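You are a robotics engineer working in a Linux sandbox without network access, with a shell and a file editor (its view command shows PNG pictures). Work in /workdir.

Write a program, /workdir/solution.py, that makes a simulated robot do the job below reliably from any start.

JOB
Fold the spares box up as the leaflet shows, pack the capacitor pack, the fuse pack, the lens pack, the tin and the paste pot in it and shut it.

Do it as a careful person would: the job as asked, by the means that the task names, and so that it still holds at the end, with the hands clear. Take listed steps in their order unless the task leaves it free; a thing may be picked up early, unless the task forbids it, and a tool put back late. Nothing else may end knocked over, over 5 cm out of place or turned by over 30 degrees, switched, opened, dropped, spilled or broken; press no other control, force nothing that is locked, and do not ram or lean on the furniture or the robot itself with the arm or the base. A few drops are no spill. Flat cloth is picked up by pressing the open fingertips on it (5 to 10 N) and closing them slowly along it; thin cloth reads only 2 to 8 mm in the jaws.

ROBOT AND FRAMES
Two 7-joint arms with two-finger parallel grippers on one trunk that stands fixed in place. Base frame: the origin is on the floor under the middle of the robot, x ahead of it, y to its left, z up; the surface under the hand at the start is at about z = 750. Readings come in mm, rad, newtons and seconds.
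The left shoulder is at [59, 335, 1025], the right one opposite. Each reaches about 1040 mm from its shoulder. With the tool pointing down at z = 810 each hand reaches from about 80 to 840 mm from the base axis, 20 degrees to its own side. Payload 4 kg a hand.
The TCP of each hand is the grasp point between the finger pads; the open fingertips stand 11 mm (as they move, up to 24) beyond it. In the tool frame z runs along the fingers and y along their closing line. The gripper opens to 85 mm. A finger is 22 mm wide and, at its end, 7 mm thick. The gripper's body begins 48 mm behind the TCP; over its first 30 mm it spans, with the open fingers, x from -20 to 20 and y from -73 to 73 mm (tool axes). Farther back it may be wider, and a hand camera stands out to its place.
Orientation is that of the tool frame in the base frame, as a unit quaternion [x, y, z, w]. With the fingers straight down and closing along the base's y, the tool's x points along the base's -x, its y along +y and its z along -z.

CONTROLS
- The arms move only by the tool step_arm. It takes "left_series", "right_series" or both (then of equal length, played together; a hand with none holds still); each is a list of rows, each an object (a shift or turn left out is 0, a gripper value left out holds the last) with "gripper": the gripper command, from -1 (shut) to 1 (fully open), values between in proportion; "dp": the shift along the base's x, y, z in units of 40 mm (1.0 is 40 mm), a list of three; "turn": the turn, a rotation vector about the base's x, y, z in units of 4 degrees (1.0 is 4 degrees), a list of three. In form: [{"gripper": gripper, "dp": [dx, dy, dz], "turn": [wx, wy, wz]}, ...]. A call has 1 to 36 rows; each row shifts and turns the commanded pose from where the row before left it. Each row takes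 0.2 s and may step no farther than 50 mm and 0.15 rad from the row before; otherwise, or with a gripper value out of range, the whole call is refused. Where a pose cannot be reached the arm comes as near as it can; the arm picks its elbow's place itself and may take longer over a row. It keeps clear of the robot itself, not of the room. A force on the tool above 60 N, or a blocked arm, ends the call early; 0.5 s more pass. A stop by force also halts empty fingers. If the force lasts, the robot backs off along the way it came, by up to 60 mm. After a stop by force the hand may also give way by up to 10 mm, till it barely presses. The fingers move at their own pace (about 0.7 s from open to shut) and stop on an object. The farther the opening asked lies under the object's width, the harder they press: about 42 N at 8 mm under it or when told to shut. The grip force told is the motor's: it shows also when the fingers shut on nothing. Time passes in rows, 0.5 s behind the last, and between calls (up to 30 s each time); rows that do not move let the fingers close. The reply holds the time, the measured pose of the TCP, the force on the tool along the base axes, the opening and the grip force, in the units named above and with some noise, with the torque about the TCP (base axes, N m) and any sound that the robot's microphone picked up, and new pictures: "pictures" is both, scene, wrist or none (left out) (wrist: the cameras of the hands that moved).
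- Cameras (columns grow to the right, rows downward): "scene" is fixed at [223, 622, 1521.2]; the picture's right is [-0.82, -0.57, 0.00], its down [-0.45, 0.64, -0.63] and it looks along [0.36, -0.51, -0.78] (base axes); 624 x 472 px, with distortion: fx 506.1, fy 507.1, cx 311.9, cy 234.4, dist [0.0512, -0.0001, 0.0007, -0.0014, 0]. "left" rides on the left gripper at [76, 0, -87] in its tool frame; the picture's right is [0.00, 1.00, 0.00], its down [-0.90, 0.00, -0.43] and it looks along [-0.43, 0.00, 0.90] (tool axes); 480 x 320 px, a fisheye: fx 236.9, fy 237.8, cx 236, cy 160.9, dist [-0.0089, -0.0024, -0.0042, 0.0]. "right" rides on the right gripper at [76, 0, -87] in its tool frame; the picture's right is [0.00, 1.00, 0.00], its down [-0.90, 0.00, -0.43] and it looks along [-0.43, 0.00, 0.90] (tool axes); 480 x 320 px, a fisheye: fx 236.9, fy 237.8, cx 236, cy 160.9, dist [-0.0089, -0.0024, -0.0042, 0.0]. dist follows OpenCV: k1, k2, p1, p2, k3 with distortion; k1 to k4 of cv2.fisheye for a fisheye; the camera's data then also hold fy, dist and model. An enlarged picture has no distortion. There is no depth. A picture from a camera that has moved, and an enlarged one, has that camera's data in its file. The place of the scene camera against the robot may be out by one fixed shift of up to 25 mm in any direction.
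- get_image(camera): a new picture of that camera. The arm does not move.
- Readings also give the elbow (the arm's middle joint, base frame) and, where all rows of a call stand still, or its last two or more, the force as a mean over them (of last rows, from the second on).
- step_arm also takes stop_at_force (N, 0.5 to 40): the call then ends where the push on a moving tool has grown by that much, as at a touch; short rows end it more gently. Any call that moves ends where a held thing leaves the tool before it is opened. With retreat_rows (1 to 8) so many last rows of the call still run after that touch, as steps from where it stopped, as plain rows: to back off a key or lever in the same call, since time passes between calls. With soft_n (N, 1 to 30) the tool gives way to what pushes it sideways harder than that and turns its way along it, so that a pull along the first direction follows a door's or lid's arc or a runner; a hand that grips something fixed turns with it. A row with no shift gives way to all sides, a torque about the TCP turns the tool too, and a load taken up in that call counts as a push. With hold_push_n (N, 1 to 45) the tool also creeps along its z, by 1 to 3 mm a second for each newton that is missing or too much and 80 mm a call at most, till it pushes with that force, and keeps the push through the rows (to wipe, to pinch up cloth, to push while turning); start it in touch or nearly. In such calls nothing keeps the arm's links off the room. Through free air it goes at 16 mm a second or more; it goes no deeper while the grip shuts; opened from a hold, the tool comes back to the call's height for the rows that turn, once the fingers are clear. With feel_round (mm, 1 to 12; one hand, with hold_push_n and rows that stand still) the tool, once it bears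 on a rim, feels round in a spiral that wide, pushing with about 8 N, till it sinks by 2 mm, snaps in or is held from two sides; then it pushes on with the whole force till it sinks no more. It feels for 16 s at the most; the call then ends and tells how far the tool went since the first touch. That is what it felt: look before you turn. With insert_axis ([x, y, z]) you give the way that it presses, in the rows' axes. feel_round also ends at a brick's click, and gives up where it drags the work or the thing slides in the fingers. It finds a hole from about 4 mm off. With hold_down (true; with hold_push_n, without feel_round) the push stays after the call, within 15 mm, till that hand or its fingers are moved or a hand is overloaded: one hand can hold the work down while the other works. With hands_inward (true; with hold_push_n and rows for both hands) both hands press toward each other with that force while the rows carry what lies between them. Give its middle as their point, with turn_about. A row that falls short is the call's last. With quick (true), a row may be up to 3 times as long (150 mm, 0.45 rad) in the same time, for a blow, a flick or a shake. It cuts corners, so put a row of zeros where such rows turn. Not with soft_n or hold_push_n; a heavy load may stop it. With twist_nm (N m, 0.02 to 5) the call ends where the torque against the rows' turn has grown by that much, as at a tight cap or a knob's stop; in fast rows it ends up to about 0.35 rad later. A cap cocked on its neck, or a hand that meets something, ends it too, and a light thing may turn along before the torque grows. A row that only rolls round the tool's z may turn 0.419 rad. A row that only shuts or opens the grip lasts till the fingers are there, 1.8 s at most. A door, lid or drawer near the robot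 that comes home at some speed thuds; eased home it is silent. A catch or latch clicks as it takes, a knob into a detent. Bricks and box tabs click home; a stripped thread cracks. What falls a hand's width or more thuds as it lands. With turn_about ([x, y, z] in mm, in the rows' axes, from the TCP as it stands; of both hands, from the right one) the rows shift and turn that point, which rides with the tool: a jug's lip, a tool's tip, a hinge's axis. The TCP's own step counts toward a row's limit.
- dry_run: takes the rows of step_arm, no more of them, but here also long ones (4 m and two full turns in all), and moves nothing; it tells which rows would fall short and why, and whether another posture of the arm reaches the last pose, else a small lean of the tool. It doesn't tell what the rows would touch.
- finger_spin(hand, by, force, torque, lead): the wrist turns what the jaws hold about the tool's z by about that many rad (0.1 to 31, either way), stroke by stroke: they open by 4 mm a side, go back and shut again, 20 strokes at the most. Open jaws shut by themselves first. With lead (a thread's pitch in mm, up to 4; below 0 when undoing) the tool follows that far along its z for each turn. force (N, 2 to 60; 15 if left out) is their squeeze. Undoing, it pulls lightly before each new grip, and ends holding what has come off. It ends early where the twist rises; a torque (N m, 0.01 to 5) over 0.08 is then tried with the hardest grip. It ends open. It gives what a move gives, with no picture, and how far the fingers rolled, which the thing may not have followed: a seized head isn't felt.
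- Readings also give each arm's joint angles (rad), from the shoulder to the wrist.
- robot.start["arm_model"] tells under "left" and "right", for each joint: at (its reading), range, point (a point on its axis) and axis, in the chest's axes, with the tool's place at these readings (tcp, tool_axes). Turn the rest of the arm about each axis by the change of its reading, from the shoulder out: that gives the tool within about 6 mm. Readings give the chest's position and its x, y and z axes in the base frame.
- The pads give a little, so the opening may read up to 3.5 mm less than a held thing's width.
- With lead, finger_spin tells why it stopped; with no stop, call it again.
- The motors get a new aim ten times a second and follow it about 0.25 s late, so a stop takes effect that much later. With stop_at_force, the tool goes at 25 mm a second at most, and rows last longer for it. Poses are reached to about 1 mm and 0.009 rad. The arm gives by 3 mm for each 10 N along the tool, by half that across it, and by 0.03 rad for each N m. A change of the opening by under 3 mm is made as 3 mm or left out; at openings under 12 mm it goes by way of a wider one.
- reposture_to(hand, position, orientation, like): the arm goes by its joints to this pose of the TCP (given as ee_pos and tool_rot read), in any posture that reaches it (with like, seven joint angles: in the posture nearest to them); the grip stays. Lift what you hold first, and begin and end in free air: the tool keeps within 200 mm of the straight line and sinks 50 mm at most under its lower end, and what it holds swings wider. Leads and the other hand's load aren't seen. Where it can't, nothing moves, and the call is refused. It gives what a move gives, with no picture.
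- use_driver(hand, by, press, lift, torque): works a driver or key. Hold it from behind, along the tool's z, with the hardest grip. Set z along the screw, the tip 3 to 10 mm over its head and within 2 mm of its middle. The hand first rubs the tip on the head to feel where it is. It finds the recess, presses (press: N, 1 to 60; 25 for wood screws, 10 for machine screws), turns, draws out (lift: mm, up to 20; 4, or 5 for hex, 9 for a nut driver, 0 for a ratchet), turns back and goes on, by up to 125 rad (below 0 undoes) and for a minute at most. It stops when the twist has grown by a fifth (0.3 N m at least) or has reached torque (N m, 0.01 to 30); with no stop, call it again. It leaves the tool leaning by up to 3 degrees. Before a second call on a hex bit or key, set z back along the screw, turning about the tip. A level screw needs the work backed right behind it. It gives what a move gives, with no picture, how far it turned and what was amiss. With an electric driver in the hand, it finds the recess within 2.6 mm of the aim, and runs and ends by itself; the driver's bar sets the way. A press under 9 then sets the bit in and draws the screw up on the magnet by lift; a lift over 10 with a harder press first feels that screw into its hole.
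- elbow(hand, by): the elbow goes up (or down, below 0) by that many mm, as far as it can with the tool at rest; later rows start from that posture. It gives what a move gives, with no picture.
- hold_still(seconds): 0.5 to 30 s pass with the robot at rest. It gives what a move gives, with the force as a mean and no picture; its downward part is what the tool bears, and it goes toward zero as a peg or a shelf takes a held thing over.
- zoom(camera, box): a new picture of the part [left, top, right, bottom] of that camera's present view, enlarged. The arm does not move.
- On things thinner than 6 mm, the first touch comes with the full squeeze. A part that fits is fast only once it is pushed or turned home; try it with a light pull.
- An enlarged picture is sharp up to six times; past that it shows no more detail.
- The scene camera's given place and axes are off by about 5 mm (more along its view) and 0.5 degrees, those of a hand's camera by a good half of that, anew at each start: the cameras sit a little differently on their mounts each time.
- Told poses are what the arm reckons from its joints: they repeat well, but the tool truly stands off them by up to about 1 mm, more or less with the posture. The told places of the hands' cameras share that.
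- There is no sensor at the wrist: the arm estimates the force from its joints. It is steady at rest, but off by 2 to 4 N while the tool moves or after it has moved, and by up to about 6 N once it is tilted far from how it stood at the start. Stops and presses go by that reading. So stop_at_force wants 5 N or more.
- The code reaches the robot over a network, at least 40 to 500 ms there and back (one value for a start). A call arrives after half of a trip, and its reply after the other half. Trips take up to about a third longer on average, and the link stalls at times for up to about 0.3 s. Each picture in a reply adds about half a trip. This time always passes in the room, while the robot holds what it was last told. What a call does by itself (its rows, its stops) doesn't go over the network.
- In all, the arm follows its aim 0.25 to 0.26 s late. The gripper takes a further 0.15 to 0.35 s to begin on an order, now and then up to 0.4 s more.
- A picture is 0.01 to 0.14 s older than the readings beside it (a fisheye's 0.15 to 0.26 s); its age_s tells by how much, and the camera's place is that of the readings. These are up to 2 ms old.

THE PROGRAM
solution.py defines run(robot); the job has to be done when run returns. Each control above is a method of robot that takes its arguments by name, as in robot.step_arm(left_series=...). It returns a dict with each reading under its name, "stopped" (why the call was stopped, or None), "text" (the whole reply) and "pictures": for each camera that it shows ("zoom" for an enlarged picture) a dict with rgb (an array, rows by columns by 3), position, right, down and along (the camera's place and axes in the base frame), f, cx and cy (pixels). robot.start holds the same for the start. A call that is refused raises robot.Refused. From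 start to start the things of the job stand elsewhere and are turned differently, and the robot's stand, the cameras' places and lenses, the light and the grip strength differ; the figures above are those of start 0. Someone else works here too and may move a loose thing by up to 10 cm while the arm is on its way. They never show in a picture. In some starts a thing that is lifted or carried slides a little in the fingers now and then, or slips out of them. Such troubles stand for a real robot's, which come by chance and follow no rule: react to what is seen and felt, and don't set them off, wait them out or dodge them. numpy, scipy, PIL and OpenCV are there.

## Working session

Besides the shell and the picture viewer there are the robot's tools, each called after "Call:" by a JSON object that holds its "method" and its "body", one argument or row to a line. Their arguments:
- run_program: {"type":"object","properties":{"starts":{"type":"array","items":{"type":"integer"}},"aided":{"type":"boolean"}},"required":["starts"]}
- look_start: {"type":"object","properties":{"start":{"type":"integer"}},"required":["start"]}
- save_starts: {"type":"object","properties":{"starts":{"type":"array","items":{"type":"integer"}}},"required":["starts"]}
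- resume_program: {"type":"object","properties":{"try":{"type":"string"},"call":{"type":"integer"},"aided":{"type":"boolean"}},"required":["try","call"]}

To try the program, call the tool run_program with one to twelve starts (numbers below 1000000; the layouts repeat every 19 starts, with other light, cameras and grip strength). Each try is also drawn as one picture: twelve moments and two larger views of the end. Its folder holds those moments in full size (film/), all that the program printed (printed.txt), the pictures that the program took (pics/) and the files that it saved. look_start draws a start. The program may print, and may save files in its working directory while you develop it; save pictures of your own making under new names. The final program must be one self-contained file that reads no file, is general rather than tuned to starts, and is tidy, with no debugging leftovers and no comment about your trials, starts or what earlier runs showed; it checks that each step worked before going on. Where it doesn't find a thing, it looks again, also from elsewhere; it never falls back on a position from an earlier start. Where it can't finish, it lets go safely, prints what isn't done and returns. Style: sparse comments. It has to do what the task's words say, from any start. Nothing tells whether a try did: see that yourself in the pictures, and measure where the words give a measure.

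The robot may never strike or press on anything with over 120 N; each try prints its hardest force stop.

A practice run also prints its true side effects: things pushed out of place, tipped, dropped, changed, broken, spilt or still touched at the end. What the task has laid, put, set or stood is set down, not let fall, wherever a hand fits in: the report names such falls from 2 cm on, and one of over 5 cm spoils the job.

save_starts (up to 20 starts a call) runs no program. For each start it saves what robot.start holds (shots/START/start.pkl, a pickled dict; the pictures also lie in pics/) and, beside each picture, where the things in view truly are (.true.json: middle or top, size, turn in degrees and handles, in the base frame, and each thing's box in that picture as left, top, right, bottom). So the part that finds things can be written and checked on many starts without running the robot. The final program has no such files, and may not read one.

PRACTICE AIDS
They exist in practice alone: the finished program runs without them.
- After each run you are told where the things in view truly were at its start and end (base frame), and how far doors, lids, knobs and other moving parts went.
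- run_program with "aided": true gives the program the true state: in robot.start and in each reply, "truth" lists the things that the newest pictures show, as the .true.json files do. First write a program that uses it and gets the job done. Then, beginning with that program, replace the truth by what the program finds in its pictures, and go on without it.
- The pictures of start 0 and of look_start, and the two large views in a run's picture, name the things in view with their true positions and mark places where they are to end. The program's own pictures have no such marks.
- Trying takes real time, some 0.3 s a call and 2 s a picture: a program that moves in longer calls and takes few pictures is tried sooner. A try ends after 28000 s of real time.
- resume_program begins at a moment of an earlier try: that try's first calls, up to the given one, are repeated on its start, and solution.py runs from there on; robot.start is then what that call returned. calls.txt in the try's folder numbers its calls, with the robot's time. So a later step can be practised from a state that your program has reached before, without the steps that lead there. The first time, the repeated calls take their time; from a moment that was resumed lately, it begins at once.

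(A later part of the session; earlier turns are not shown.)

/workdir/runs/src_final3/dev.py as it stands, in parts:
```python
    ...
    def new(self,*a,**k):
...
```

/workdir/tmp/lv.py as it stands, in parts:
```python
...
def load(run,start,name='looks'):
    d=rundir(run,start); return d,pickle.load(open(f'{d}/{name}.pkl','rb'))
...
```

```bash
cd /workdir && sed -n 840,1300p solution.py
```

```text
# ---------------------------------------------------------------- working on the box, with poses in its frame

SURVEY = {LEFT: pose((500, 260, TABLE + 280), -10), RIGHT: pose((500, -40, TABLE + 280), 34)}
HOVER = 75


class Bench:
    """The two hands, and what is known of the box and the table."""

    def __init__(self, robot):
        self.arms = Arms(robot)
        self.cameras = {h: Camera(h) for h in HANDS}
        self.frame, self.angles, self.doubts = WORLD, {}, []
        self.room = self.holder = self.held_at = None

    def go(self, hand, *way, **options):
        return self.arms.go(hand, *map(self.frame.place, way), **options)

    def travel(self, targets, height=HOVER):
        self.arms.travel({h: self.frame.place(s) for h, s in targets.items()}, height)

    def tip(self, hand):
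        return self.frame.local(self.arms.measured(hand)[:3])

    def force(self, hand):
        return self.arms.force(hand) @ self.frame.axes

    def shift(self, hand, step, **options):
        return self.arms.go(hand, moved(self.arms.goal[hand], self.frame.axes @ step), **options)

    def park(self, *hands):
        self.arms.travel({h: PARKED[h] for h in hands}, 150)

    def comfort(self, hand, s):
        """The margin, in mm, that a pose in the room has to the arm's limits and to the leaflet leaning behind the mat."""
        centres, radii = balls(hand, s)
        return min(ease(hand, s), np.min(self.room.far + 50 + 0.25 * (centres[:, 2] - TABLE) - centres[:, 0] - radii))

    def look(self, *hands):
        return [View(*self.arms.look(h), self.cameras[h]) for h in hands]

    def survey(self, ahead=0):
        """Pictures all round from high above the table."""
        self.arms.limber()
        turns = {h: 1 if self.arms.goal[h][3] > SURVEY[h][3] else -1 for h in HANDS}
        shots = {h: [] for h in HANDS}
        for camera in (120, 0, -120):
            self.arms.travel({h: SURVEY[h] + [ahead, 0, 0, turns[h] * camera, 0, 0, 0] for h in HANDS}, 150)
            for h in HANDS:
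                shots[h].append(self.arms.look(h))
        for h, camera in self.cameras.items():
            if camera.gain is None:
                camera.balance([picture for picture, _ in shots[h]])
                camera.find_heel([picture for picture, _ in shots[h]])
        return [View(*shot, self.cameras[h]) for h in HANDS for shot in shots[h]]

    def find_box(self):
        for ahead in (0, -90, 70):
            views = self.survey(ahead)
            yaws = self.frame.yaw + np.arange(-60, 61, 4) if self.room and not ahead else range(-180, 180, 4)
            cameras = [] if self.room else list(self.cameras.values())
            frame, angles, share = interpret(views, search(views, self.angles, yaws), self.angles, self.doubts, cameras=cameras)
            if share > 0.65:
                self.frame, self.angles, self.doubts = frame, angles, []
                self.room = self.room or Room(views, frame, angles)
                return
        raise Trouble('the box is not to be seen')

    def locate(self, *hands):
        """Looks at the box from where the hands are, and settles the doubts about its creases."""
        views = self.look(*hands)
        for hand in set(hands) - {self.holder}:
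            self.arms.true_up(hand)
        best = interpret(views, self.frame, self.angles, self.doubts, drift=3 if self.holder else 8)
        if best[2] < 0.7:
            wide = interpret(views, self.frame, self.angles, self.doubts, reaches=(28, 18, 10, 6, 3), drift=15)
            best = wide if wide[2] > best[2] + 0.15 else best
        if best[2] < 0.45:
            raise Trouble('the box is not where it was')
        self.frame, self.angles, self.doubts = *best[:2], []

    def approach(self, targets, height=HOVER):
        """Brings the hands over those poses and makes sure that the box is still under them."""
        before = self.frame
        self.travel({h: at_height(s, max(s[2], height)) for h, s in targets.items()}, height)
        self.locate(*targets)
        if distance_between(self.frame, before) > 30:
            raise Trouble('the box has been moved')

    def press(self, hand, target, newtons):
        """Presses straight down at the target and stays there."""
        self.go(hand, moved(target, 10 * UP))
        free = self.arms.force(hand)
        self.holder, self.held_at = hand, target
        self.go(hand, moved(target, 3 * UP), moved(target, -2 * UP), moved(target, -0.3 * newtons * UP), speed=6)
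        for _ in range(3):
            excess = self.arms.force(hand) - free - newtons * UP
            if np.abs(excess).max() < 4:
                break
            self.arms.go(hand, moved(self.arms.goal[hand], excess * [0.5, 0.5, 0.42]), speed=5)

    def hold(self, hand, target, work, newtons=35):
        """One hand holds the box down, with the other over its work."""
        if self.holder == hand and self.held_at is target:
            self.approach({OTHER[hand]: work})
        else:
            self.release()
            self.approach({hand: target, OTHER[hand]: work})
            self.press(hand, target, newtons)

    def release(self):
        if self.holder:
            self.shift(self.holder, 30 * UP, speed=15)
            self.holder = None

    def let_go(self):
        """Sets down what is carried, frees what is pinched and takes the hands away, the one that holds the box last."""
        self.arms.wait(0.5)
        for hand in sorted(HANDS, key=lambda h: h == self.holder):
            with suppress(Trouble):
                if self.arms.goal[hand][6] < 1.8 < self.arms.opening(hand):
                    if self.arms.opening(hand) > 22:
                        self.arms.go(hand, at_height(self.arms.goal[hand], TABLE + 6), speed=5, stop_at_force=8)
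                    self.arms.grip(hand, min(self.arms.opening(hand) + 20, 85))
                self.arms.go(hand, at_height(self.arms.goal[hand], max(self.arms.goal[hand][2], TABLE + 130)), speed=20)
        self.holder = None
        with suppress(Trouble):
            self.park(*HANDS)

    def lean_on_edge(self, hand, point, out, camera, newtons):
        """Sets the shut fingers on the table beside an edge of the flat card and leans them on it.

        Returns their pose at the edge, and how far beyond it they are sent to press with that force."""
        def beside(gap, z):
            return pose(np.array([*point, z]) + heading(out) * (FINGER + gap), camera)

        self.go(hand, beside(6, 12))
        free = self.force(hand)
        self.go(hand, beside(6, 4), beside(6, -2.5), speed=5)
        low = max(self.tip(hand)[2], -1.5) - 2.5
        if low > -0.8:
            self.room.enter(self.arms.goal[hand])
            raise Trouble('a finger came down on something')
        edge, depth = 0, 10
        self.go(hand, beside(4, low + 1))
        for _ in range(2):
            sent = edge - depth
            self.go(hand, beside(sent, low), speed=3.5)
            edge = (self.tip(hand)[:2] - point) @ heading(out)[:2] - FINGER
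            depth = newtons * np.clip((edge - sent) / max(1, (self.force(hand) - free) @ heading(out)), 0.48, 0.95)
        return beside(edge, low), depth

    def break_crease(self, hand, flap):
        """Presses on a flat panel's edge and draws it up by friction, after which the edge stays a little raised."""
        start, depth = self.lean_on_edge(hand, flap.at(flap.length - FINGER, 0)[:2], bearing(flap.out), flap.camera, 19)
        free = flap.finger(start)[0] - flap.length
        way = [flap.at(free + (flap.length - depth) * cos(a) - THICK * sin(a), start[2] + (flap.length - 3) * sin(a))
               for a in np.linspace(0, 38, 11)]
        self.go(hand, *way, speed=4)
        z = way[-1][2]
        self.go(hand, flap.at(flap.length + 4, z), flap.at(flap.length + 7, z - 6), flap.at(flap.length + 6, 2), speed=12)

    def ease_off(self, hand, flap, angle):
        back = [flap.pushing(a, 0) for a in np.linspace(angle, 0.47 * angle, 5)]
        self.go(hand, *back, moved(back[-1], 5 * flap.out + 25 * UP), moved(back[-1], 5 * flap.out + 65 * UP), speed=20)

    def pry(self, hand, point, top, newtons):
        """Presses on the side edge of a long flat panel and swings it up by friction; returns the fingers' pose at an angle."""
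        start, depth = self.lean_on_edge(hand, point, 180, 0, newtons)
        end = np.sign(point[1])
        radius = abs(point[1]) - BASE_Y - THICK

        def swung(a):
            return moved(start, (depth, end * radius * (cos(a) - 1), radius * sin(a)))

        self.go(hand, *map(swung, range(0, 31, 5)), speed=0.05 * radius)
        self.go(hand, *map(swung, np.linspace(38, top, 7)), speed=0.12 * radius)
        return swung


class Flap:
    """A flat panel, worked with the narrow side of the shut fingers; u runs outward from its crease."""

    def __init__(self, crease, out, length, camera):
        self.crease, self.out, self.length, self.camera = np.array([*crease, 0.0]), heading(out), length, camera

    def at(self, u, z):
        return pose(self.crease + self.out * (u + FINGER) + z * UP, self.camera)

    def finger(self, tip):
        return (tip[:3] - self.crease) @ self.out - FINGER, tip[2]

    def pushing(self, angle, newtons):
        """Where the fingers are sent to hold the panel at that angle."""
        radius = self.length if angle <= 90 else self.length - 12
        u = radius * cos(angle) + THICK / 2 * sin(angle)
        z = THICK / 2 * (1 - cos(angle)) + radius * sin(angle)
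        if angle <= 90:
            z = np.clip(z - 9, 0.5, self.length - 12)
        return self.at(u - GIVE * newtons * (1 if angle < 90 else sin(angle)), z + 0.3 * newtons * min(0, cos(angle)))


def ear_pose(side, end, angle, z, radius=36, gap=0.0):
    """The shut fingers against the outer face of an ear; side is its sign in x, end its sign in y."""
    along = np.array([-side * sin(angle), end * cos(angle), 0])
    normal = np.array([side * cos(angle), end * sin(angle), 0])
    return pose(np.array([side * 105, end * 68, z]) + radius * along + (THICK / 2 + np.abs(normal) @ [FINGER, 7, 0] + gap) * normal)


def across(y, z, opening=0.0):
    return pose((0, y, z), opening=opening)


def jaws(front, back, askew):
    """The open hand with its fingertips at these places (y, z), rolled about its closing line so that it leans askew of the front."""
    gap = np.subtract(back, front)
    lean = bearing(gap)
    roll = np.clip(0.8 * sin(lean) * askew, -22, 22)
    middle = front + gap / 2 + FINGER * abs(sin(roll)) * heading(lean + 90)[:2]
    return pose_of((0, *middle), Rotation.from_euler('yx', [roll, lean], degrees=True) * DOWN, np.linalg.norm(gap))


def under_lid(angle):
    """The left hand behind the end of the lid, which stands at that angle together with the back wall."""
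    radius, slant = LID_END - BASE_Y - 1, min(22, 90 - angle)
    y = BASE_Y + radius * cos(angle) + THICK / 2 * sin(angle) - 18 * sin(slant)
    z = radius * sin(angle) + THICK / 2 * (1 - cos(angle)) - 18 * cos(slant)
    return on_edge((0, y, z), 90, 90, 22, upper=True)


def on_lid(slope, along, gap=0.0):
    """The left hand on the lid, which stands at that slope over the box."""
    out = THICK / 2 + gap
    point = (0, BASE_Y - along * cos(slope) + out * sin(slope), WALL + THICK / 2 + along * sin(slope) + out * cos(slope))
    return on_edge(point, 90, 90, 28, upper=True)


def from_front(y, z, lean=8):
    return on_edge((0, y, z), 90, -90, lean, upper=True)


def on_flap(slope, angle, push=0.0):
    """The right hand on the flap, folded by that angle from the lid; it pushes toward the lid's hinge."""
    droop = angle - slope
    y = 1 - 133 * cos(slope) - 19 * cos(droop) - THICK / 2 * sin(droop)
    z = 133 * sin(slope) - 19 * sin(droop) + THICK / 2 * cos(droop)
    scale = 1 - push / np.hypot(y, z)
    return from_front(BASE_Y + scale * y, WALL + THICK / 2 + scale * z)


# ---------------------------------------------------------------- the job

FLAT = {'front wall': 0, 'wall top': 0, 'inner wall': 0}
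PRIED = {'front wall': 32, 'wall top': 0, 'inner wall': 0}
CURLED = {'front wall': 52, 'wall top': 57, 'inner wall': 32}
LOCKED = {'front wall': 90, 'wall top': 80, 'inner wall': 100}
SHUT = {'back wall': 88, 'lid': 92, 'flap': 86}
LID_WAY = [{'back wall': min(a, 88) - 7 * (a < 95), 'lid': max(a - 88, 7)} for a in range(12, 181, 7)]
HOLD_FROM_BACK = on_edge((-20, 27, THICK), 95, 95, 28)
HOLD_IN_MIDDLE = on_edge((15, -20, THICK), 95, 95, 28)
HOLD_FROM_FRONT = on_edge((0, 35, THICK), 0, -90, 15)
HOLD_WALL_TOP = pose((0, -64.5, 48.5), 0, (0, -12))
BEFORE_LID = from_front(-100, 115)
VIEW, WATCH = pose((20, -120, 120)), pose((0, 260, 190))
ATTEMPTS = 4


class Folding(Bench):
    def angle(self, name):
        return self.angles.get(name, 0)

    def raised_sides(self):
        return [side for side in (-1, 1) if self.angle(('side', side)) > 70]

    def plan_side(self):
        """The side, hand and poses with the widest margins of reach, of room and between the hands."""
        options = []
        for side, hand, camera, y in itertools.product({-1, 1} - set(self.raised_sides()), HANDS, (0, 180), (-20, 20)):
            flap = Flap((side * BASE_X, y), 90 - 90 * side, WALL, camera)
            way = [self.frame.place(s) for s in (flap.at(WALL + 6, 0), flap.pushing(151, 15), flap.at(10, 100))]
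            own = min(2 * self.room.free[cells_of(way[0])] + 30, *(self.comfort(hand, s) for s in way))
            for away in range(-180, 180, 20):
                hold = on_edge((-30 * side, -1.25 * y, THICK), away, away, 25)
                held = self.frame.place(hold)
                margins = [own, self.comfort(OTHER[hand], held), *(2 * clearance({hand: s, OTHER[hand]: held}) for s in way)]
                options.append((min(margins) + 0.1 * np.mean(margins), side, hand, flap, hold))
        return max(options, key=lambda option: option[0])[1:]

    def raise_side(self, count):
        if len(self.raised_sides()) >= count:
            return
        side, hand, flap, hold = self.plan_side()
        self.hold(OTHER[hand], hold, flap.at(WALL + 6, 0))
        ears = ('front ear', side), ('back ear', side)
        self.doubts = [[{('side', side): a, ears[0]: 0, ears[1]: 0} for a in range(0, 95, 10)], *[sweep(ear, -63, 14) for ear in ears]]
        self.break_crease(hand, flap)
        # Card springs back by two fifths, so the side is folded well over and kept there for a while.
        over, aim = 151, 154
        self.go(hand, *[flap.pushing(a, 6) for a in np.linspace(12, 130, 13)], flap.pushing(140, 9), flap.pushing(aim, 15), speed=9)
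        for _ in range(2):
            u, z = flap.finger(self.tip(hand))
            short = over - 2.6 - bearing((u, z - THICK / 2))
            if abs(short) > 1:
                aim += np.clip(1.4 * short, -8, 8)
                self.go(hand, flap.pushing(aim, 15))
        self.arms.wait(6)
        self.ease_off(hand, flap, over)
        self.angles.update({('side', side): 94, ears[0]: -40, ears[1]: -40})
        self.locate(hand)
        if side not in self.raised_sides():
            raise Trouble('the side did not stay up')

    def slide_to_site(self, slack=15):
        """Takes the box by a side and slides it to where both hands can work on it."""
        site = best_site(self.room)
        for _ in range(3):
            if distance_between(self.frame, site) < slack:
                return
            self.release()
            way = [self.frame, *slide_way(self.room, self.frame, site)]
            options = []
            for side, hand, camera in itertools.product(self.raised_sides(), HANDS, (-90, 90)):
                grip = pose((side * BASE_X, 0, 20), camera)
                poses = [unwind(hand, frame.place(grip)) for frame in way]
                margins = np.minimum.accumulate([self.comfort(hand, b) if abs(b[3] - a[3]) < 90 else -1
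                                                 for a, b in zip(poses[:1] + poses, poses)])
                options.append((int(np.sum(margins > 0)), margins[-1], hand, grip))
            count, _, hand, grip = max(options, key=lambda option: option[:2])
            if count < 2:
                raise Trouble('the box cannot be slid')
            self.park(OTHER[hand])
            self.approach({hand: moved(grip, opening=30)})
            self.go(hand, moved(grip, opening=30), speed=15)
            if not 0.8 < self.arms.grip(hand, 0) < 8:
                raise Trouble('the side is not in the jaws')
            self.arms.go(hand, *[frame.place(moved(grip, 1.5 * UP)) for frame in [self.frame, *way[1:count]]], speed=15, spin=4)
            self.frame = way[count - 1]
            self.go(hand, grip)
            self.arms.grip(hand, 30)
            self.go(hand, moved(grip, 100 * UP, 30), moved(grip, 100 * UP), speed=25)
            self.locate(hand)

    def fold_ear(self, side, end):
        name = ('front ear' if end < 0 else 'back ear', side)
        hand = RIGHT if end < 0 else LEFT
        if self.angle(name) > 65:
            return
        start = self.angle(name) - 12
        ready = ear_pose(side, end, start, 7, gap=6)
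        if end < 0:
            self.hold(LEFT, HOLD_FROM_BACK, ready)
        else:
            self.hold(RIGHT, HOLD_WALL_TOP, ready, 25)
        self.doubts = [sweep(name, -56, 112)]
        self.go(hand, ready, speed=25)
        # Sliding up and toward the crease, the finger tips the side outward, which lifts the ear's tip over the slot.
        self.go(hand, *[ear_pose(side, end, a, np.interp(a, (55, 105, 145), (7, 18, 9)), np.interp(a, (0, 50, 94, 135), (36, 43, 30, 36)))
                        for a in np.linspace(start, 155, 18)], speed=12)
        back = [ear_pose(side, end, a, np.interp(a, (85, 130), (14, 9))) for a in np.linspace(155, 65, 6)]
        self.go(hand, *back, at_height(back[-1], 75), pose((side * 120 - 45, end * 96, 100)), speed=25)
        self.angles.update({name: 83, ('side', side): 86 if end < 0 else 90})
        self.locate(hand)
        if self.angle(name) < 65:
            raise Trouble('the ear did not stay in')

    def lift_front(self):
        if self.angle('front wall') > 14:
            return
        self.hold(LEFT, HOLD_IN_MIDDLE, pose((-113, -154, 0)), 40)
        self.doubts = [sweep('front wall', 0, 56)]
        swung = self.pry(RIGHT, (-96.2, -154), 80, 17)
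        self.go(RIGHT, moved(swung(80), (-25, 0, 0)), pose((-115, -130, 100)), pose((-20, -195, 110)), speed=35)
        self.angles.update(PRIED)
        self.locate(RIGHT)
        if self.angle('front wall') < 14:
            raise Trouble('the front wall did not come up')

    def curl_front(self):
        """Squares the sides, stands the front wall against them and breaks its two upper creases over the ears."""
        if self.angle('wall top') > 30:
            return
        self.lift_front()
        self.hold(LEFT, HOLD_FROM_BACK, pose((-124, -45, 32)))
        self.doubts = [[FLAT, PRIED, CURLED]]
        for side in (-1, 1):
            self.travel({RIGHT: pose((side * 124, -45, 32))})
            self.go(RIGHT, pose((side * 110.5, -45, 32)), speed=4)
            self.go(RIGHT, pose((side * 120, -45, 32)))
            self.angles['side', side] = 91

        def behind(a, below=10):
            return across(-BASE_Y - 6 - 93.5 * cos(a) - THICK / 2 * sin(a), THICK / 2 + 93.5 * sin(a) - below)

        start = np.clip(self.angle('front wall') - 14, 6, 25)
        self.travel({RIGHT: moved(behind(start), (0, -12, 0))})
        self.go(RIGHT, *map(behind, np.linspace(start, 56, 6)), behind(64, 12), behind(72, 15), behind(80, 18), across(-80, 76), speed=10)
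        curl = (-68, 76), (-58, 73), (-49, 62), (-46, 47), (-48, 36), (-50, 29), (-54, 24), (-54, 19), (-55, 14)
        self.go(RIGHT, *[across(*point) for point in curl], speed=6)
        self.arms.wait(2)
        self.go(RIGHT, across(-44, 30), across(-40, 70), across(-50, 100), speed=15)
        self.go(RIGHT, VIEW)
        self.angles.update({**CURLED, ('front ear', -1): 88, ('front ear', 1): 88})
        self.locate(RIGHT)
        if self.angle('wall top') < 30:
            raise Trouble('the front wall did not curl over')

    def roll_front(self):
        """One finger stands the front wall up while the other rolls the inner wall down; a pinch takes the tabs to their slots."""
        self.hold(LEFT, HOLD_FROM_BACK, VIEW)
        self.doubts = [[LOCKED, CURLED]]
        # Leaning toward its own shoulder, the hand keeps the elbow from swinging out.
        fingers = partial(jaws, askew=bearing(self.frame.local(SHOULDER[RIGHT]) + [0, BASE_Y, 0]) + 90)
        self.go(RIGHT, fingers((-135, 75), (-72, 105)), fingers((-135, 62), (-78, 112)), fingers((-114, 30), (-58, 85)))
        self.go(RIGHT, fingers((-69, 32), (-28, 72)), speed=10)
        self.go(RIGHT, fingers((-69, 24), (-34, 56)), speed=5, spin=5)
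        self.go(RIGHT, fingers((-69, 19), (-35, 44)), fingers((-69, 18), (-38, 33)), fingers((-70, 24), (-43, 24)), speed=3, spin=5)
        self.go(RIGHT, across(-57, 21, 36), speed=6)
        # The higher the pinch, the sooner the tabs jam on the floor.
        for z in (6, 4.5, 3.5):
            self.go(RIGHT, across(-57, z, 36), speed=6)
            self.go(RIGHT, across(-60, z, 26), across(-64, z, 16), speed=1.5)
            self.go(RIGHT, *[across(-68, z)] * 6)
            pinched = self.arms.opening(RIGHT)
            if pinched < 11:
                break
            self.arms.grip(RIGHT, 36)
        self.arms.grip(RIGHT, pinched + 20)
        self.go(RIGHT, across(-68, 100, pinched + 20), VIEW)
        self.angles.update(LOCKED if pinched < 14 else CURLED)
        self.locate(RIGHT)
        if self.angle('front wall') < 80:
            raise Trouble('the tabs are not in their slots')

    def lock_front(self):
        """Rolls the front wall over and presses on its inner rim till both tabs have clicked home."""
        if not self.arms.clicks:
            self.roll_front()
        self.hold(RIGHT, HOLD_WALL_TOP, pose((-140, 110, 0)), 25)
        self.doubts = [[LOCKED, CURLED]]
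        for x in (-56, 56, 0):
            if self.arms.clicks < 2:
                self.release()
                self.press(RIGHT, moved(HOLD_WALL_TOP, (x, 2, 0)), 38)
        if not self.arms.clicks:
            raise Trouble('the tabs did not click home')
        self.doubts = []

    def lift_back(self):
        if self.angle('back wall') > 20:
            return
        self.hold(RIGHT, HOLD_FROM_FRONT, pose((-108, 258, 0)))
        self.doubts = [sweep('back wall', 0, 56)]
        swung = self.pry(LEFT, (-91.5, 258), 93, 13)
        self.go(LEFT, *map(swung, np.linspace(85, 42, 6)), speed=25)
        self.go(LEFT, moved(swung(42), (-25, 0, 0)), moved(swung(42), (-25, 0, 60)))
        self.angles.update({'back wall': 38, 'lid': 6, ('back ear', -1): 87, ('back ear', 1): 87})
        self.locate(LEFT)
        if self.angle('back wall') < 20:
            raise Trouble('the back wall did not come up')

    @staticmethod
```

```bash
cd /workdir && sed -n 100,160p runs/075_start538/calls.txt | tr '\n' ';'; echo; python3 - <<'E'
from PIL import Image, ImageDraw
import json
d='runs/075_start538/pics/'
fs=['118_right','121_right','127_right','131_left','132_right','153_left','154_right','157_left','158_right']
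im=Image.new('RGB',(480*3,320*3))
for i,f in enumerate(fs):
    p=Image.open(d+f+'.png').convert('RGB'); ImageDraw.Draw(p).text((5,5),f,fill=(255,0,0))
    im.paste(p,(480*(i%3),320*(i//3)))
    print(f,[round(x) for x in json.load(open(d+f+'.json'))['position']])
im.save('tmp/a.png')
E
sed -n 1560,1596p solution.py; cat mk.sh; cat src/dev.py
```

```text
100 226.5 s step_arm;101 227.9 s hold_still;102 228.2 s get_image;103 230.0 s step_arm;104 232.6 s step_arm;105 233.9 s hold_still;106 234.3 s get_image;107 234.9 s get_image;108 236.6 s step_arm;109 238.5 s step_arm;110 239.8 s step_arm;111 241.0 s step_arm;112 242.7 s step_arm;113 243.8 s step_arm;114 245.6 s step_arm;115 246.7 s step_arm;116 248.2 s step_arm;117 249.6 s hold_still;118 251.8 s step_arm;119 254.1 s step_arm;120 258.5 s step_arm;121 259.6 s step_arm;122 264.3 s step_arm;123 265.7 s elbow;124 267.1 s hold_still;125 267.7 s get_image;126 268.2 s get_image;127 273.4 s step_arm;128 274.8 s hold_still;129 275.2 s get_image;130 275.8 s get_image;131 281.0 s step_arm;132 282.9 s elbow;133 284.2 s hold_still;134 284.6 s get_image;135 285.1 s get_image;136 295.3 s step_arm;137 296.8 s elbow;138 298.6 s elbow;139 300.0 s hold_still;140 300.4 s get_image;141 301.0 s get_image;142 302.6 s step_arm;143 304.6 s step_arm;144 305.8 s step_arm;145 306.9 s step_arm;146 308.1 s step_arm;147 309.8 s step_arm;148 310.9 s step_arm;149 312.8 s step_arm;150 314.1 s step_arm;151 317.6 s step_arm;152 321.3 s step_arm;153 324.4 s step_arm;154 325.9 s hold_still;155 326.2 s get_image;156 328.1 s step_arm;157 331.8 s step_arm;158 333.2 s hold_still;159 333.6 s get_image;160 334.2 s get_image;
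118_right [510, -18, 961]
121_right [353, 136, 936]
127_right [324, 132, 961]
131_left [514, 213, 887]
132_right [328, 55, 935]
153_left [475, 331, 1139]
154_right [508, -114, 1142]
157_left [576, 246, 1139]
158_right [565, 4, 1142]
        yield 'raising the back wall', self.lift_back
        for name in (('wing', -1), ('wing', 1), 'flap'):
            yield 'folding the wings and the flap', partial(self.fold_tuck, name)
        yield 'letting the lid up', self.unpin_lid
        for name in THINGS:
            yield f'packing the {name}', partial(self.pack, name)
        yield 'checking the packing', self.check_packing
        yield 'shutting the lid', self.shut_lid

    def recover(self, slack):
        self.let_go()
        self.note_lid_free()
        self.find_box()
        if self.raised_sides() and self.angle('lid') < 45:
            self.slide_to_site(slack)

    def persist(self, step):
        for attempt in range(ATTEMPTS):
            try:
                if attempt:
                    self.recover(45 if attempt == 1 else 25)
                return step()
            except Trouble:
                if attempt == ATTEMPTS - 1:
                    raise


def run(robot):
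    job = Job(robot)
    steps = list(job.steps())
    for index, (_, step) in enumerate(steps):
        try:
            job.persist(step)
        except Trouble as trouble:
            print(f'Stopped: {trouble}. Not done:', ', '.join(dict.fromkeys(name for name, _ in steps[index:])))
            break
    job.let_go()
#!/bin/bash
# mk.sh [final] [extra files]
cd /workdir; F="src/core.py src/see.py src/plan.py src/things.py src/fold.py src/job.py"
if [ "$1" = final ]; then cat $F > solution.py; else cat $F src/dev.py "$@" > solution.py; fi
python3 -m py_compile solution.py


# ======== DEV ========
import pickle, time as _time, traceback
np.set_printoptions(precision=1,suppress=True,linewidth=250)
TRUTH={}; FRESH=set(); DUMP=[]; STATE={}
LOG=open('log.txt','w'); OUT=open('out.txt','w')
def say(*a):
    t=' '.join(str(x) for x in a); OUT.write(t+'\n'); OUT.flush(); LOG.write('## '+t+'\n'); LOG.flush()
def _name(n):
    n=n.replace('spares box ','').replace('lid wing','wing').replace('lid flap','flap'); w=n.split(' ',1)
    return (w[1],-1 if w[0]=='left' else 1) if w[0] in('left','right') else n
def _sh(n): return ''.join(x[0] for x in n.split()) if isinstance(n,str) else ''.join(x[0] for x in n[0].split())+'-+'[n[1]>0]
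def _note(r):
    if r.get('pictures'):
        for t in r.get('truth') or []: TRUTH[_name(t['name'])]=t; FRESH.add(_name(t['name']))
_take=Arms.take
def _take2(self,r):
    _take(self,r); _note(r); STATE['calls']=STATE.get('calls',0)+1
    extra=[l for l in r['text'].split('\n') if not re.match(r'(time|left_|right_|chest|stops so|(left|right) joints allow)',l) and 'changed by as much' not in l and not l.startswith('hardest press') and 'picture' not in l.lower() and l not in('taken','') and not l.endswith('can: row 1')]
    if extra: say('  note c%d t%.0f:'%(STATE['calls'],self.reading['time']),extra)
    J=STATE.get('job'); F=J.frame if J else WORLD
    LOG.write('c%d t%.1f '%(STATE['calls'],self.reading['time'])+' | '.join('%s w%.1f F%s j%s'%(F.local(self.measured(h)[:3]),self.opening(h),self.force(h)@F.axes,np.round(np.degrees(self.reading[h+'_joint angles'])).astype(int)) for h in HANDS)+'\n'); LOG.flush()
    return r
Arms.take=_take2
def true_frame():
    a,b=[],[]
    for n in FRESH:
        if n=='spares box': a.append((0,0)); b.append(TRUTH[n]['centre'][:2])
        elif n in PANELS and PANELS[n][0]=='base': a.append(PANELS[n][1]); b.append(TRUTH[n]['pivot'][:2])
    if 'spares box' not in FRESH: return None
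    t=TRUTH['spares box']; a,b=np.array(a,float),np.array(b,float); A,B=a-a.mean(0),b-b.mean(0); yaw=t['yaw']
    if t['tilt']>3:
        c=np.array(t['centre'][:2])-turn_z(yaw).apply([0,71.5*(1-cos(t['tilt']))+0,0])[:2]
        return Frame(*c,yaw)
    if len(a)>2: yaw+=np.clip(wrap(np.degrees(np.arctan2((A[:,0]*B[:,1]-A[:,1]*B[:,0]).sum(),(A*B).sum()))-yaw),-.5,.5)
    return Frame(*(b.mean(0)-turn_z(yaw).apply([*a.mean(0),0])[:2]),yaw)
def true_angles():
    d={n:TRUTH[n]['now'] for n in TRUTH if 'now' in TRUTH[n]}
    if 'spares box' in TRUTH and TRUTH['spares box']['tilt']>3: d['base']=TRUTH['spares box']['tilt']
    return d
_fit=fit
def fit(*a,**k):
    r=_fit(*a,**k); STATE.setdefault('shares',[]).append(r[2]); return r
_alook=Arms.look
def _alook2(self,hand):
    p,poses=_alook(self,hand)
    STATE.setdefault('shots',[]).append((hand,STATE['calls'],{k:v for k,v in p.items() if k!='rgb'},poses)); return p,poses
Arms.look=_alook2
def _wrap_look(name):
    old=getattr(Bench,name)
    def new(self,*a,**k):
        FRESH.clear(); STATE['shares']=[]; STATE['shots']=[]; prior=(self.frame,dict(self.angles)); t0=_time.process_time(); doubts=list(self.doubts)
        try: return old(self,*a,**k)
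        finally:
            T=true_frame(); ta=true_angles()
            err='err %s %.1f'%(T.local(self.frame.origin)[:2],wrap(self.frame.yaw-T.yaw)) if T else ''
            mv='mv %s %.1f'%(prior[0].local(self.frame.origin)[:2],wrap(self.frame.yaw-prior[0].yaw))
            an=' '.join('%s %.0f%s'%(_sh(n),self.angles.get(n,0),'/%.0f'%ta[n] if n in ta and (n in FRESH or n=='base') else '') for n in PANELS if abs(self.angles.get(n,0)-STATE.get('shown',{}).get(n,0))>4 or (n in FRESH and n in ta and abs(ta[n]-self.angles.get(n,0))>5))
            STATE['shown']=dict(self.angles)
            say('   #%d c%d %s q%s %s %s %s (%.1fs)'%(len(DUMP),STATE.get('calls',0),''.join(s[0][0] for s in STATE['shots'])[:3],','.join('%.2f'%q for q in STATE['shares']),mv,err,an,_time.process_time()-t0))
            fr=lambda F:F and (*F.origin[:2],F.yaw)
            DUMP.append(dict(step=STATE.get('step'),shots=list(STATE['shots']),prior=(fr(prior[0]),prior[1]),post=(fr(self.frame),dict(self.angles)),true=(fr(T),ta),holder=self.holder,doubts=doubts,
                truth={n:TRUTH[n] for n in FRESH},cams={h:dict(vars(c)) for h,c in self.cameras.items()}))
            pickle.dump(DUMP,open('looks.pkl','wb'))
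            if self.room and not STATE.get('room'): STATE['room']=1; pickle.dump(vars(self.room),open('room.pkl','wb'))
    setattr(Bench,name,new)
for _n in ('locate','find_box'): _wrap_look(_n)
_move=Arms.move
def _move2(self,ways,*a,**k):
    n=max(len(w) for w in ways.values()); prev=dict(self.goal); worst=(1e9,); reach=(1e9,)
    for i in range(n):
        nxt={h:(unwind(h,ways[h][min(i,len(ways[h])-1)]) if h in ways else prev[h]) for h in HANDS}
        far=max(np.abs(nxt[h]-prev[h])[:6].max() for h in HANDS)
        for t in np.linspace(0,1,int(far/25)+2)[1:] if far>8 or i==n-1 else ():
            ps={h:prev[h]+t*(nxt[h]-prev[h]) for h in HANDS}
            worst=min(worst,(clearance(ps),i)); reach=min(reach,*[(ease(h,ps[h]),h,i) for h in ways])
        if far>8: prev=nxt
    if worst[0]<STATE.get('cl',3): say('  CLEAR %.0f at %d of %d'%(*worst,n),traceback.extract_stack()[-4].name,traceback.extract_stack()[-4].lineno)
    if reach[0]<STATE.get('cl',3): say('  EASE %.0f %s at %d of %d'%(*reach,n),traceback.extract_stack()[-4].name,traceback.extract_stack()[-4].lineno)
    return _move(self,ways,*a,**k)
Arms.move=_move2
_notice=Job.notice; ITEMS=[]; SPOTS={}; _spot=spot
def spot(v,n,tip=False,plain=False):
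    r=_spot(v,n,tip,plain); tip=int(tip)+int(plain)
    if r[0]>SPOTS.get((n,tip),(-9,))[0]: SPOTS[n,tip]=r
    return r
def _notice2(self,views):
    SPOTS.clear(); _notice(self,views); out=[]; res=dict(SPOTS)
    for (n,tip),(q,f) in res.items():
        if tip and q<0.35: continue
        t=TRUTH.get(n) if n in FRESH else None
        if q>0.3 or t: out.append('%s %.2f %s'%(n[:3]+'~'*tip,q,('%.0f,%.0f'%tuple(f.origin[:2]-t['centre'][:2]) if t else 'at%.0f,%.0f'%tuple(self.frame.local(f.origin)[:2])) if q>0.3 else ''))
    say('   i%d c%d'%(len(ITEMS),STATE.get('calls',0)),' | '.join(out))
    ITEMS.append(dict(shots=STATE['shots'][-len(views):],truth={n:TRUTH[n] for n in FRESH},cams={h:dict(vars(c)) for h,c in self.cameras.items()})); pickle.dump(ITEMS,open('items.pkl','wb')); FRESH.clear()
Job.notice=_notice2
_elbow=Arms.raise_elbow
def _elbow2(self,hand):
    d=lambda:np.linalg.norm(posture(hand,self.goal[hand])[1]-self.reading[hand+'_elbow']); a=d(); _elbow(self,hand)
    if a>55: LOG.write('## elbow %s %.0f->%.0f off %.1f\n'%(hand,a,d(),np.linalg.norm(tcp_of(self.goal[hand])-self.reading[hand+'_ee_pos'])))
    if a>55 and d()>45: say('  ELBOW c%d %s %.0f->%.0f'%(STATE.get('calls',0),hand,a,d()))
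Arms.raise_elbow=_elbow2
_persist=Job.persist; SAVED={}
def _persist2(self,step):
    STATE['job']=self; index=STATE['index']=STATE.get('index',-1)+1
    if index<STATE.get('from',0): return
    if 'restore' in STATE:
        d=STATE.pop('restore'); self.arms.goal=d.pop('goal'); self.frame=Frame(*d.pop('frame')); self.places={n:Place(*f[:3],f[3] if len(f)>3 else THINGS[n][0]) for n,f in d.pop('places').items()}
        for h,c in d.pop('cams').items(): vars(self.cameras[h]).update(c)
        self.room=Room.__new__(Room); vars(self.room).update(d.pop('room')); STATE['calls']=d.pop('calls'); vars(self).update(d)
        for H in (HOLD_FROM_BACK,HOLD_IN_MIDDLE,HOLD_FROM_FRONT,HOLD_WALL_TOP):
            if self.held_at is not None and np.allclose(H,self.held_at): self.held_at=H
    fr=lambda F:(*F.origin[:2],F.yaw)
    SAVED[index]=dict(goal=dict(self.arms.goal),frame=fr(self.frame),places={n:(*fr(f),f.size) for n,f in self.places.items()},cams={h:dict(vars(c)) for h,c in self.cameras.items()},calls=STATE.get('calls',0),angles=dict(self.angles),holder=self.holder,held_at=self.held_at,set_in=set(self.set_in))
    pickle.dump(SAVED,open('saved.pkl','wb'))
    nm=step.func.__name__+str(list(step.args)) if isinstance(step,partial) else step.__name__; STATE['step']=nm
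    def logged():
        say('%s s%d c%d t%.0f at %s %.0f'%(nm,index,STATE.get('calls',0),self.arms.reading['time'],self.frame.origin[:2].round(),self.frame.yaw))
        try: step()
        except Trouble as e:
            say('  TROUBLE c%d:'%STATE.get('calls',0),str(e)[:100]); raise
    return _persist(self,logged)
Job.persist=_persist2
_recover=Job.recover
def _recover2(self,*a):
    try: _recover(self,*a)
    except Trouble as e:
        say('  TROUBLE in recover c%d:'%STATE.get('calls',0),str(e)[:100]); raise
Job.recover=_recover2
```

View /workdir/tmp/a.png

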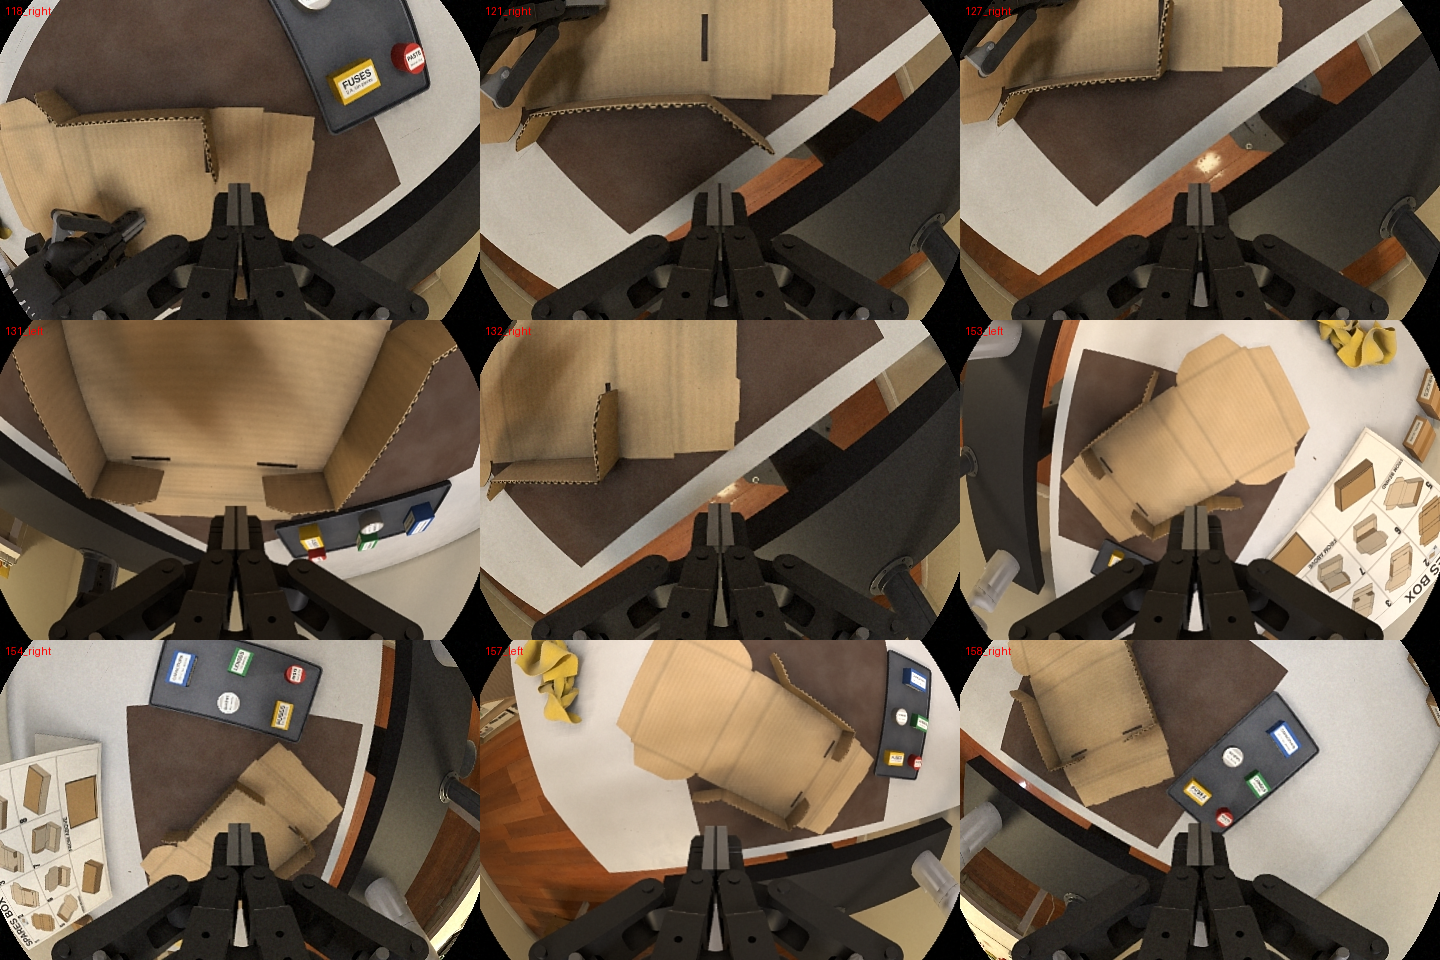

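View /workdir/runs/075_start538/film/06_297s.png

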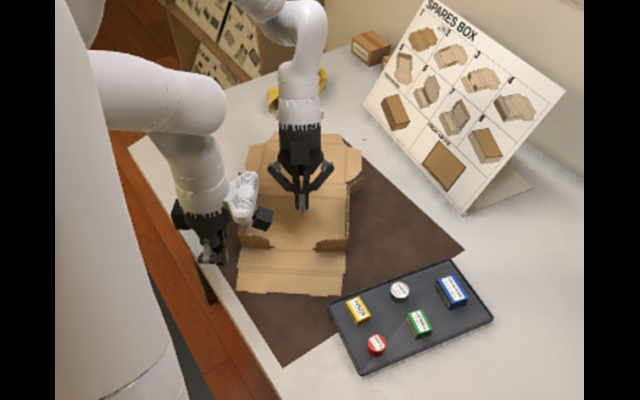

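```bash
cd /workdir && cat > solution.py <<'E'
def run(robot):
    print(robot.start['text'][:2500])
E
```

```text
(no output)
```

Call:
{"method": "resume_program", "body": {
  "try": "075_start538",
  "call": 147
}}

```text
start 538: the program ran to its end; ended at 310 s after 0 calls; force stops 1, the hardest at 60 N; side effects: spares is still touched; picture: runs/076_start538/film.png
truly, at the start (base frame, mm): spares box middle [476.0, 196.0, 752.0], turned -31.0 degrees; capacitor pack middle [591.0, -153.0, 767.0], turned -105.0 degrees; spares box inside top [477.0, 197.0, 753.0], turned -31.0 degrees; fuse pack middle [431.0, -89.0, 764.0], turned -98.0 degrees; lens pack middle [502.0, -166.0, 765.0], turned -107.0 degrees; tin middle [515.0, -101.0, 764.0], turned -96.0 degrees; paste pot middle [417.0, -156.0, 766.0], turned -96.0 degrees; black parts tray middle [508.0, -136.0, 755.0], turned -102.0 degrees; spares box front wall middle [427.0, 116.0, 752.0], turned to -0.0 degrees (shut 90.0, open 0.0); spares box wall top middle [414.0, 94.0, 752.0], turned to 0.0 degrees (shut 90.0, open 0.0); spares box inner wall middle [400.0, 72.0, 752.0], turned to 0.0 degrees (shut 90.0, open 0.0); spares box right front ear middle [532.0, 49.0, 752.0], turned to -0.0 degrees (shut 90.0, open 0.0); spares box right side middle [582.0, 131.0, 752.0], turned to -0.0 degrees (shut 90.0, open 0.0); spares box left front ear middle [320.0, 178.0, 752.0], turned to 0.0 degrees (shut 90.0, open 0.0); spares box left side middle [370.0, 261.0, 752.0], turned to 0.0 degrees (shut 90.0, open 0.0); spares box back wall middle [526.0, 276.0, 752.0], turned to -0.0 degrees (shut 90.0, open 0.0)
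truly, at the end (base frame, mm): spares box middle [455.0, 148.0, 752.0], turned -38.0 degrees; capacitor pack middle [591.0, -153.0, 767.0], turned -105.0 degrees; spares box inside top [456.0, 150.0, 753.0], turned -38.0 degrees; fuse pack middle [431.0, -89.0, 764.0], turned -98.0 degrees; lens pack middle [502.0, -166.0, 765.0], turned -107.0 degrees; tin middle [515.0, -101.0, 764.0], turned -96.0 degrees; paste pot middle [417.0, -156.0, 766.0], turned -96.0 degrees; spares box right front ear middle [470.0, 46.0, 776.0], turned to 82.3 degrees (shut 90.0, open 0.0); spares box front wall middle [397.0, 74.0, 752.0], turned to 0.0 degrees (shut 90.0, open 0.0); spares box right side middle [536.0, 85.0, 774.0], turned to 86.0 degrees (shut 90.0, open 0.0); spares box left front ear middle [352.0, 137.0, 776.0], turned to 83.1 degrees (shut 90.0, open 0.0); spares box wall top middle [381.0, 53.0, 752.0], turned to 0.3 degrees (shut 90.0, open 0.0); spares box inner wall middle [365.0, 33.0, 752.0], turned to 0.5 degrees (shut 90.0, open 0.0); spares box back wall middle [512.0, 223.0, 752.0], turned to 0.1 degrees (shut 90.0, open 0.0); spares box left side middle [373.0, 211.0, 774.0], turned to 86.1 degrees (shut 90.0, open 0.0); spares box right back ear middle [603.0, 145.0, 773.0], turned to -39.2 degrees (shut 90.0, open 0.0)
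truly, parts that move: spares box front wall turns from 90 (shut) to 0 (open) degrees: -0 at the start, -0 to -0 on the way, 0 at the end; spares box wall top turns from 90 (shut) to 0 (open) degrees: 0 at the start, 0 to 0.3 on the way, 0.3 at the end; spares box inner wall turns from 90 (shut) to 0 (open) degrees: 0 at the start, 0 to 0.5 on the way, 0.5 at the end; spares box right front ear turns from 90 (shut) to 0 (open) degrees: -0 at the start, -72.1 to 158.4 on the way, 82.3 at the end; spares box right side turns from 90 (shut) to 0 (open) degrees: -0 at the start, -0 to 158.7 on the way, 86 at the end; spares box left front ear turns from 90 (shut) to 0 (open) degrees: 0 at the start, -70.1 to 159.8 on the way, 83.1 at the end; spares box left side turns from 90 (shut) to 0 (open) degrees: 0 at the start, 0 to 158.1 on the way, 86.1 at the end; spares box back wall turns from 90 (shut) to 0 (open) degrees: -0 at the start, -0.1 to 0.2 on the way, 0.1 at the end
time: 309.8
left_ee_pos: [454.2, 123.9, 778.4]
left_tool_rot: [0.851, 0.464, -0.211, 0.124]
left_contact_force: [-2.4, 0.1, 40.4]
left_wrist_torque: [0.5, -0.02, -0.15]
left_grip_width: 0.0
left_finger_force: 29.0
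left_joint angles: [0.281, 0.815, 0.176, 1.758, -0.747, 0.942, -0.581]
left_elbow: [356.2, 249.8, 1313.2]
right_ee_pos: [271.0, 94.0, 773.9]
right_tool_rot: [0.946, -0.323, -0.001, -0.001]
right_contact_force: [-1.5, -1.4, 4.7]
right_wrist_torque: [0.06, -0.06, 0.27]
right_grip_width: 0.0
right_finger_force: 32.3
right_joint angles: [1.168, 0.742, 0.096, 1.759, -0.112, 0.644, -1.663]
right_elbow: [177.0, -70.0, 1335.1]
right joints allow a turn about the tool's z of: [1.92, -5.76]
chest position: [-0.7, -0.2, 1024.8]
chest axes: [[1.0, 0.0, 0.0007], [0.0, 1.0, 0.0001], [-0.0007, -0.0001, 1.0]]
stops so far: 1, the hardest at 60 N
```

Call:
{"method": "resume_program", "body": {
  "try": "075_start538",
  "call": 146
}}

```text
start 538: the program ran to its end; ended at 308 s after 0 calls; force stops 1, the hardest at 60 N; side effects: spares is still touched; picture: runs/077_start538/film.png
truly, at the start (base frame, mm): spares box middle [476.0, 196.0, 752.0], turned -31.0 degrees; capacitor pack middle [591.0, -153.0, 767.0], turned -105.0 degrees; spares box inside top [477.0, 197.0, 753.0], turned -31.0 degrees; fuse pack middle [431.0, -89.0, 764.0], turned -98.0 degrees; lens pack middle [502.0, -166.0, 765.0], turned -107.0 degrees; tin middle [515.0, -101.0, 764.0], turned -96.0 degrees; paste pot middle [417.0, -156.0, 766.0], turned -96.0 degrees; black parts tray middle [508.0, -136.0, 755.0], turned -102.0 degrees; spares box front wall middle [427.0, 116.0, 752.0], turned to -0.0 degrees (shut 90.0, open 0.0); spares box wall top middle [414.0, 94.0, 752.0], turned to 0.0 degrees (shut 90.0, open 0.0); spares box inner wall middle [400.0, 72.0, 752.0], turned to 0.0 degrees (shut 90.0, open 0.0); spares box right front ear middle [532.0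, 49.0, 752.0], turned to -0.0 degrees (shut 90.0, open 0.0); spares box right side middle [582.0, 131.0, 752.0], turned to -0.0 degrees (shut 90.0, open 0.0); spares box left front ear middle [320.0, 178.0, 752.0], turned to 0.0 degrees (shut 90.0, open 0.0); spares box left side middle [370.0, 261.0, 752.0], turned to 0.0 degrees (shut 90.0, open 0.0); spares box back wall middle [526.0, 276.0, 752.0], turned to -0.0 degrees (shut 90.0, open 0.0)
truly, at the end (base frame, mm): spares box middle [455.0, 148.0, 752.0], turned -38.0 degrees; capacitor pack middle [591.0, -153.0, 767.0], turned -105.0 degrees; spares box inside top [456.0, 150.0, 753.0], turned -38.0 degrees; fuse pack middle [431.0, -89.0, 764.0], turned -98.0 degrees; lens pack middle [502.0, -166.0, 765.0], turned -107.0 degrees; tin middle [515.0, -101.0, 764.0], turned -96.0 degrees; paste pot middle [417.0, -156.0, 766.0], turned -96.0 degrees; spares box right front ear middle [470.0, 46.0, 776.0], turned to 82.3 degrees (shut 90.0, open 0.0); spares box front wall middle [397.0, 74.0, 752.0], turned to 0.0 degrees (shut 90.0, open 0.0); spares box right side middle [536.0, 85.0, 774.0], turned to 86.0 degrees (shut 90.0, open 0.0); spares box left front ear middle [352.0, 137.0, 776.0], turned to 83.1 degrees (shut 90.0, open 0.0); spares box wall top middle [381.0, 53.0, 752.0], turned to 0.3 degrees (shut 90.0, open 0.0); spares box inner wall middle [365.0, 33.0, 752.0], turned to 0.5 degrees (shut 90.0, open 0.0); spares box back wall middle [512.0, 223.0, 752.0], turned to 0.1 degrees (shut 90.0, open 0.0); spares box left side middle [373.0, 211.0, 774.0], turned to 86.1 degrees (shut 90.0, open 0.0); spares box right back ear middle [603.0, 145.0, 773.0], turned to -39.2 degrees (shut 90.0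, open 0.0)
truly, parts that move: spares box front wall turns from 90 (shut) to 0 (open) degrees: -0 at the start, -0 to -0 on the way, 0 at the end; spares box wall top turns from 90 (shut) to 0 (open) degrees: 0 at the start, 0 to 0.3 on the way, 0.3 at the end; spares box inner wall turns from 90 (shut) to 0 (open) degrees: 0 at the start, 0 to 0.5 on the way, 0.5 at the end; spares box right front ear turns from 90 (shut) to 0 (open) degrees: -0 at the start, -72.1 to 158.4 on the way, 82.3 at the end; spares box right side turns from 90 (shut) to 0 (open) degrees: -0 at the start, -0 to 158.7 on the way, 86 at the end; spares box left front ear turns from 90 (shut) to 0 (open) degrees: 0 at the start, -70.1 to 159.8 on the way, 83.1 at the end; spares box left side turns from 90 (shut) to 0 (open) degrees: 0 at the start, 0 to 158.1 on the way, 86.1 at the end; spares box back wall turns from 90 (shut) to 0 (open) degrees: -0 at the start, -0.1 to 0.2 on the way, 0.1 at the end
time: 308.1
left_ee_pos: [454.2, 123.9, 778.4]
left_tool_rot: [0.852, 0.463, -0.211, 0.124]
left_contact_force: [-2.5, 0.2, 40.5]
left_wrist_torque: [0.49, -0.02, -0.14]
left_grip_width: 0.0
left_finger_force: 29.0
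left_joint angles: [0.281, 0.815, 0.176, 1.758, -0.745, 0.942, -0.581]
left_elbow: [356.2, 249.8, 1313.2]
right_ee_pos: [271.4, 93.8, 785.4]
right_tool_rot: [0.946, -0.323, -0.001, 0.0]
right_contact_force: [0.7, -0.9, -0.8]
right_wrist_torque: [0.28, 0.15, 0.19]
right_grip_width: 0.0
right_finger_force: 32.4
right_joint angles: [1.168, 0.721, 0.098, 1.751, -0.108, 0.675, -1.667]
right_elbow: [174.0, -76.0, 1341.1]
right joints allow a turn about the tool's z of: [1.92, -5.76]
chest position: [-0.7, -0.2, 1024.8]
chest axes: [[1.0, 0.0, 0.0006], [0.0, 1.0, 0.0001], [-0.0006, -0.0001, 1.0]]
stops so far: 1, the hardest at 60 N
```

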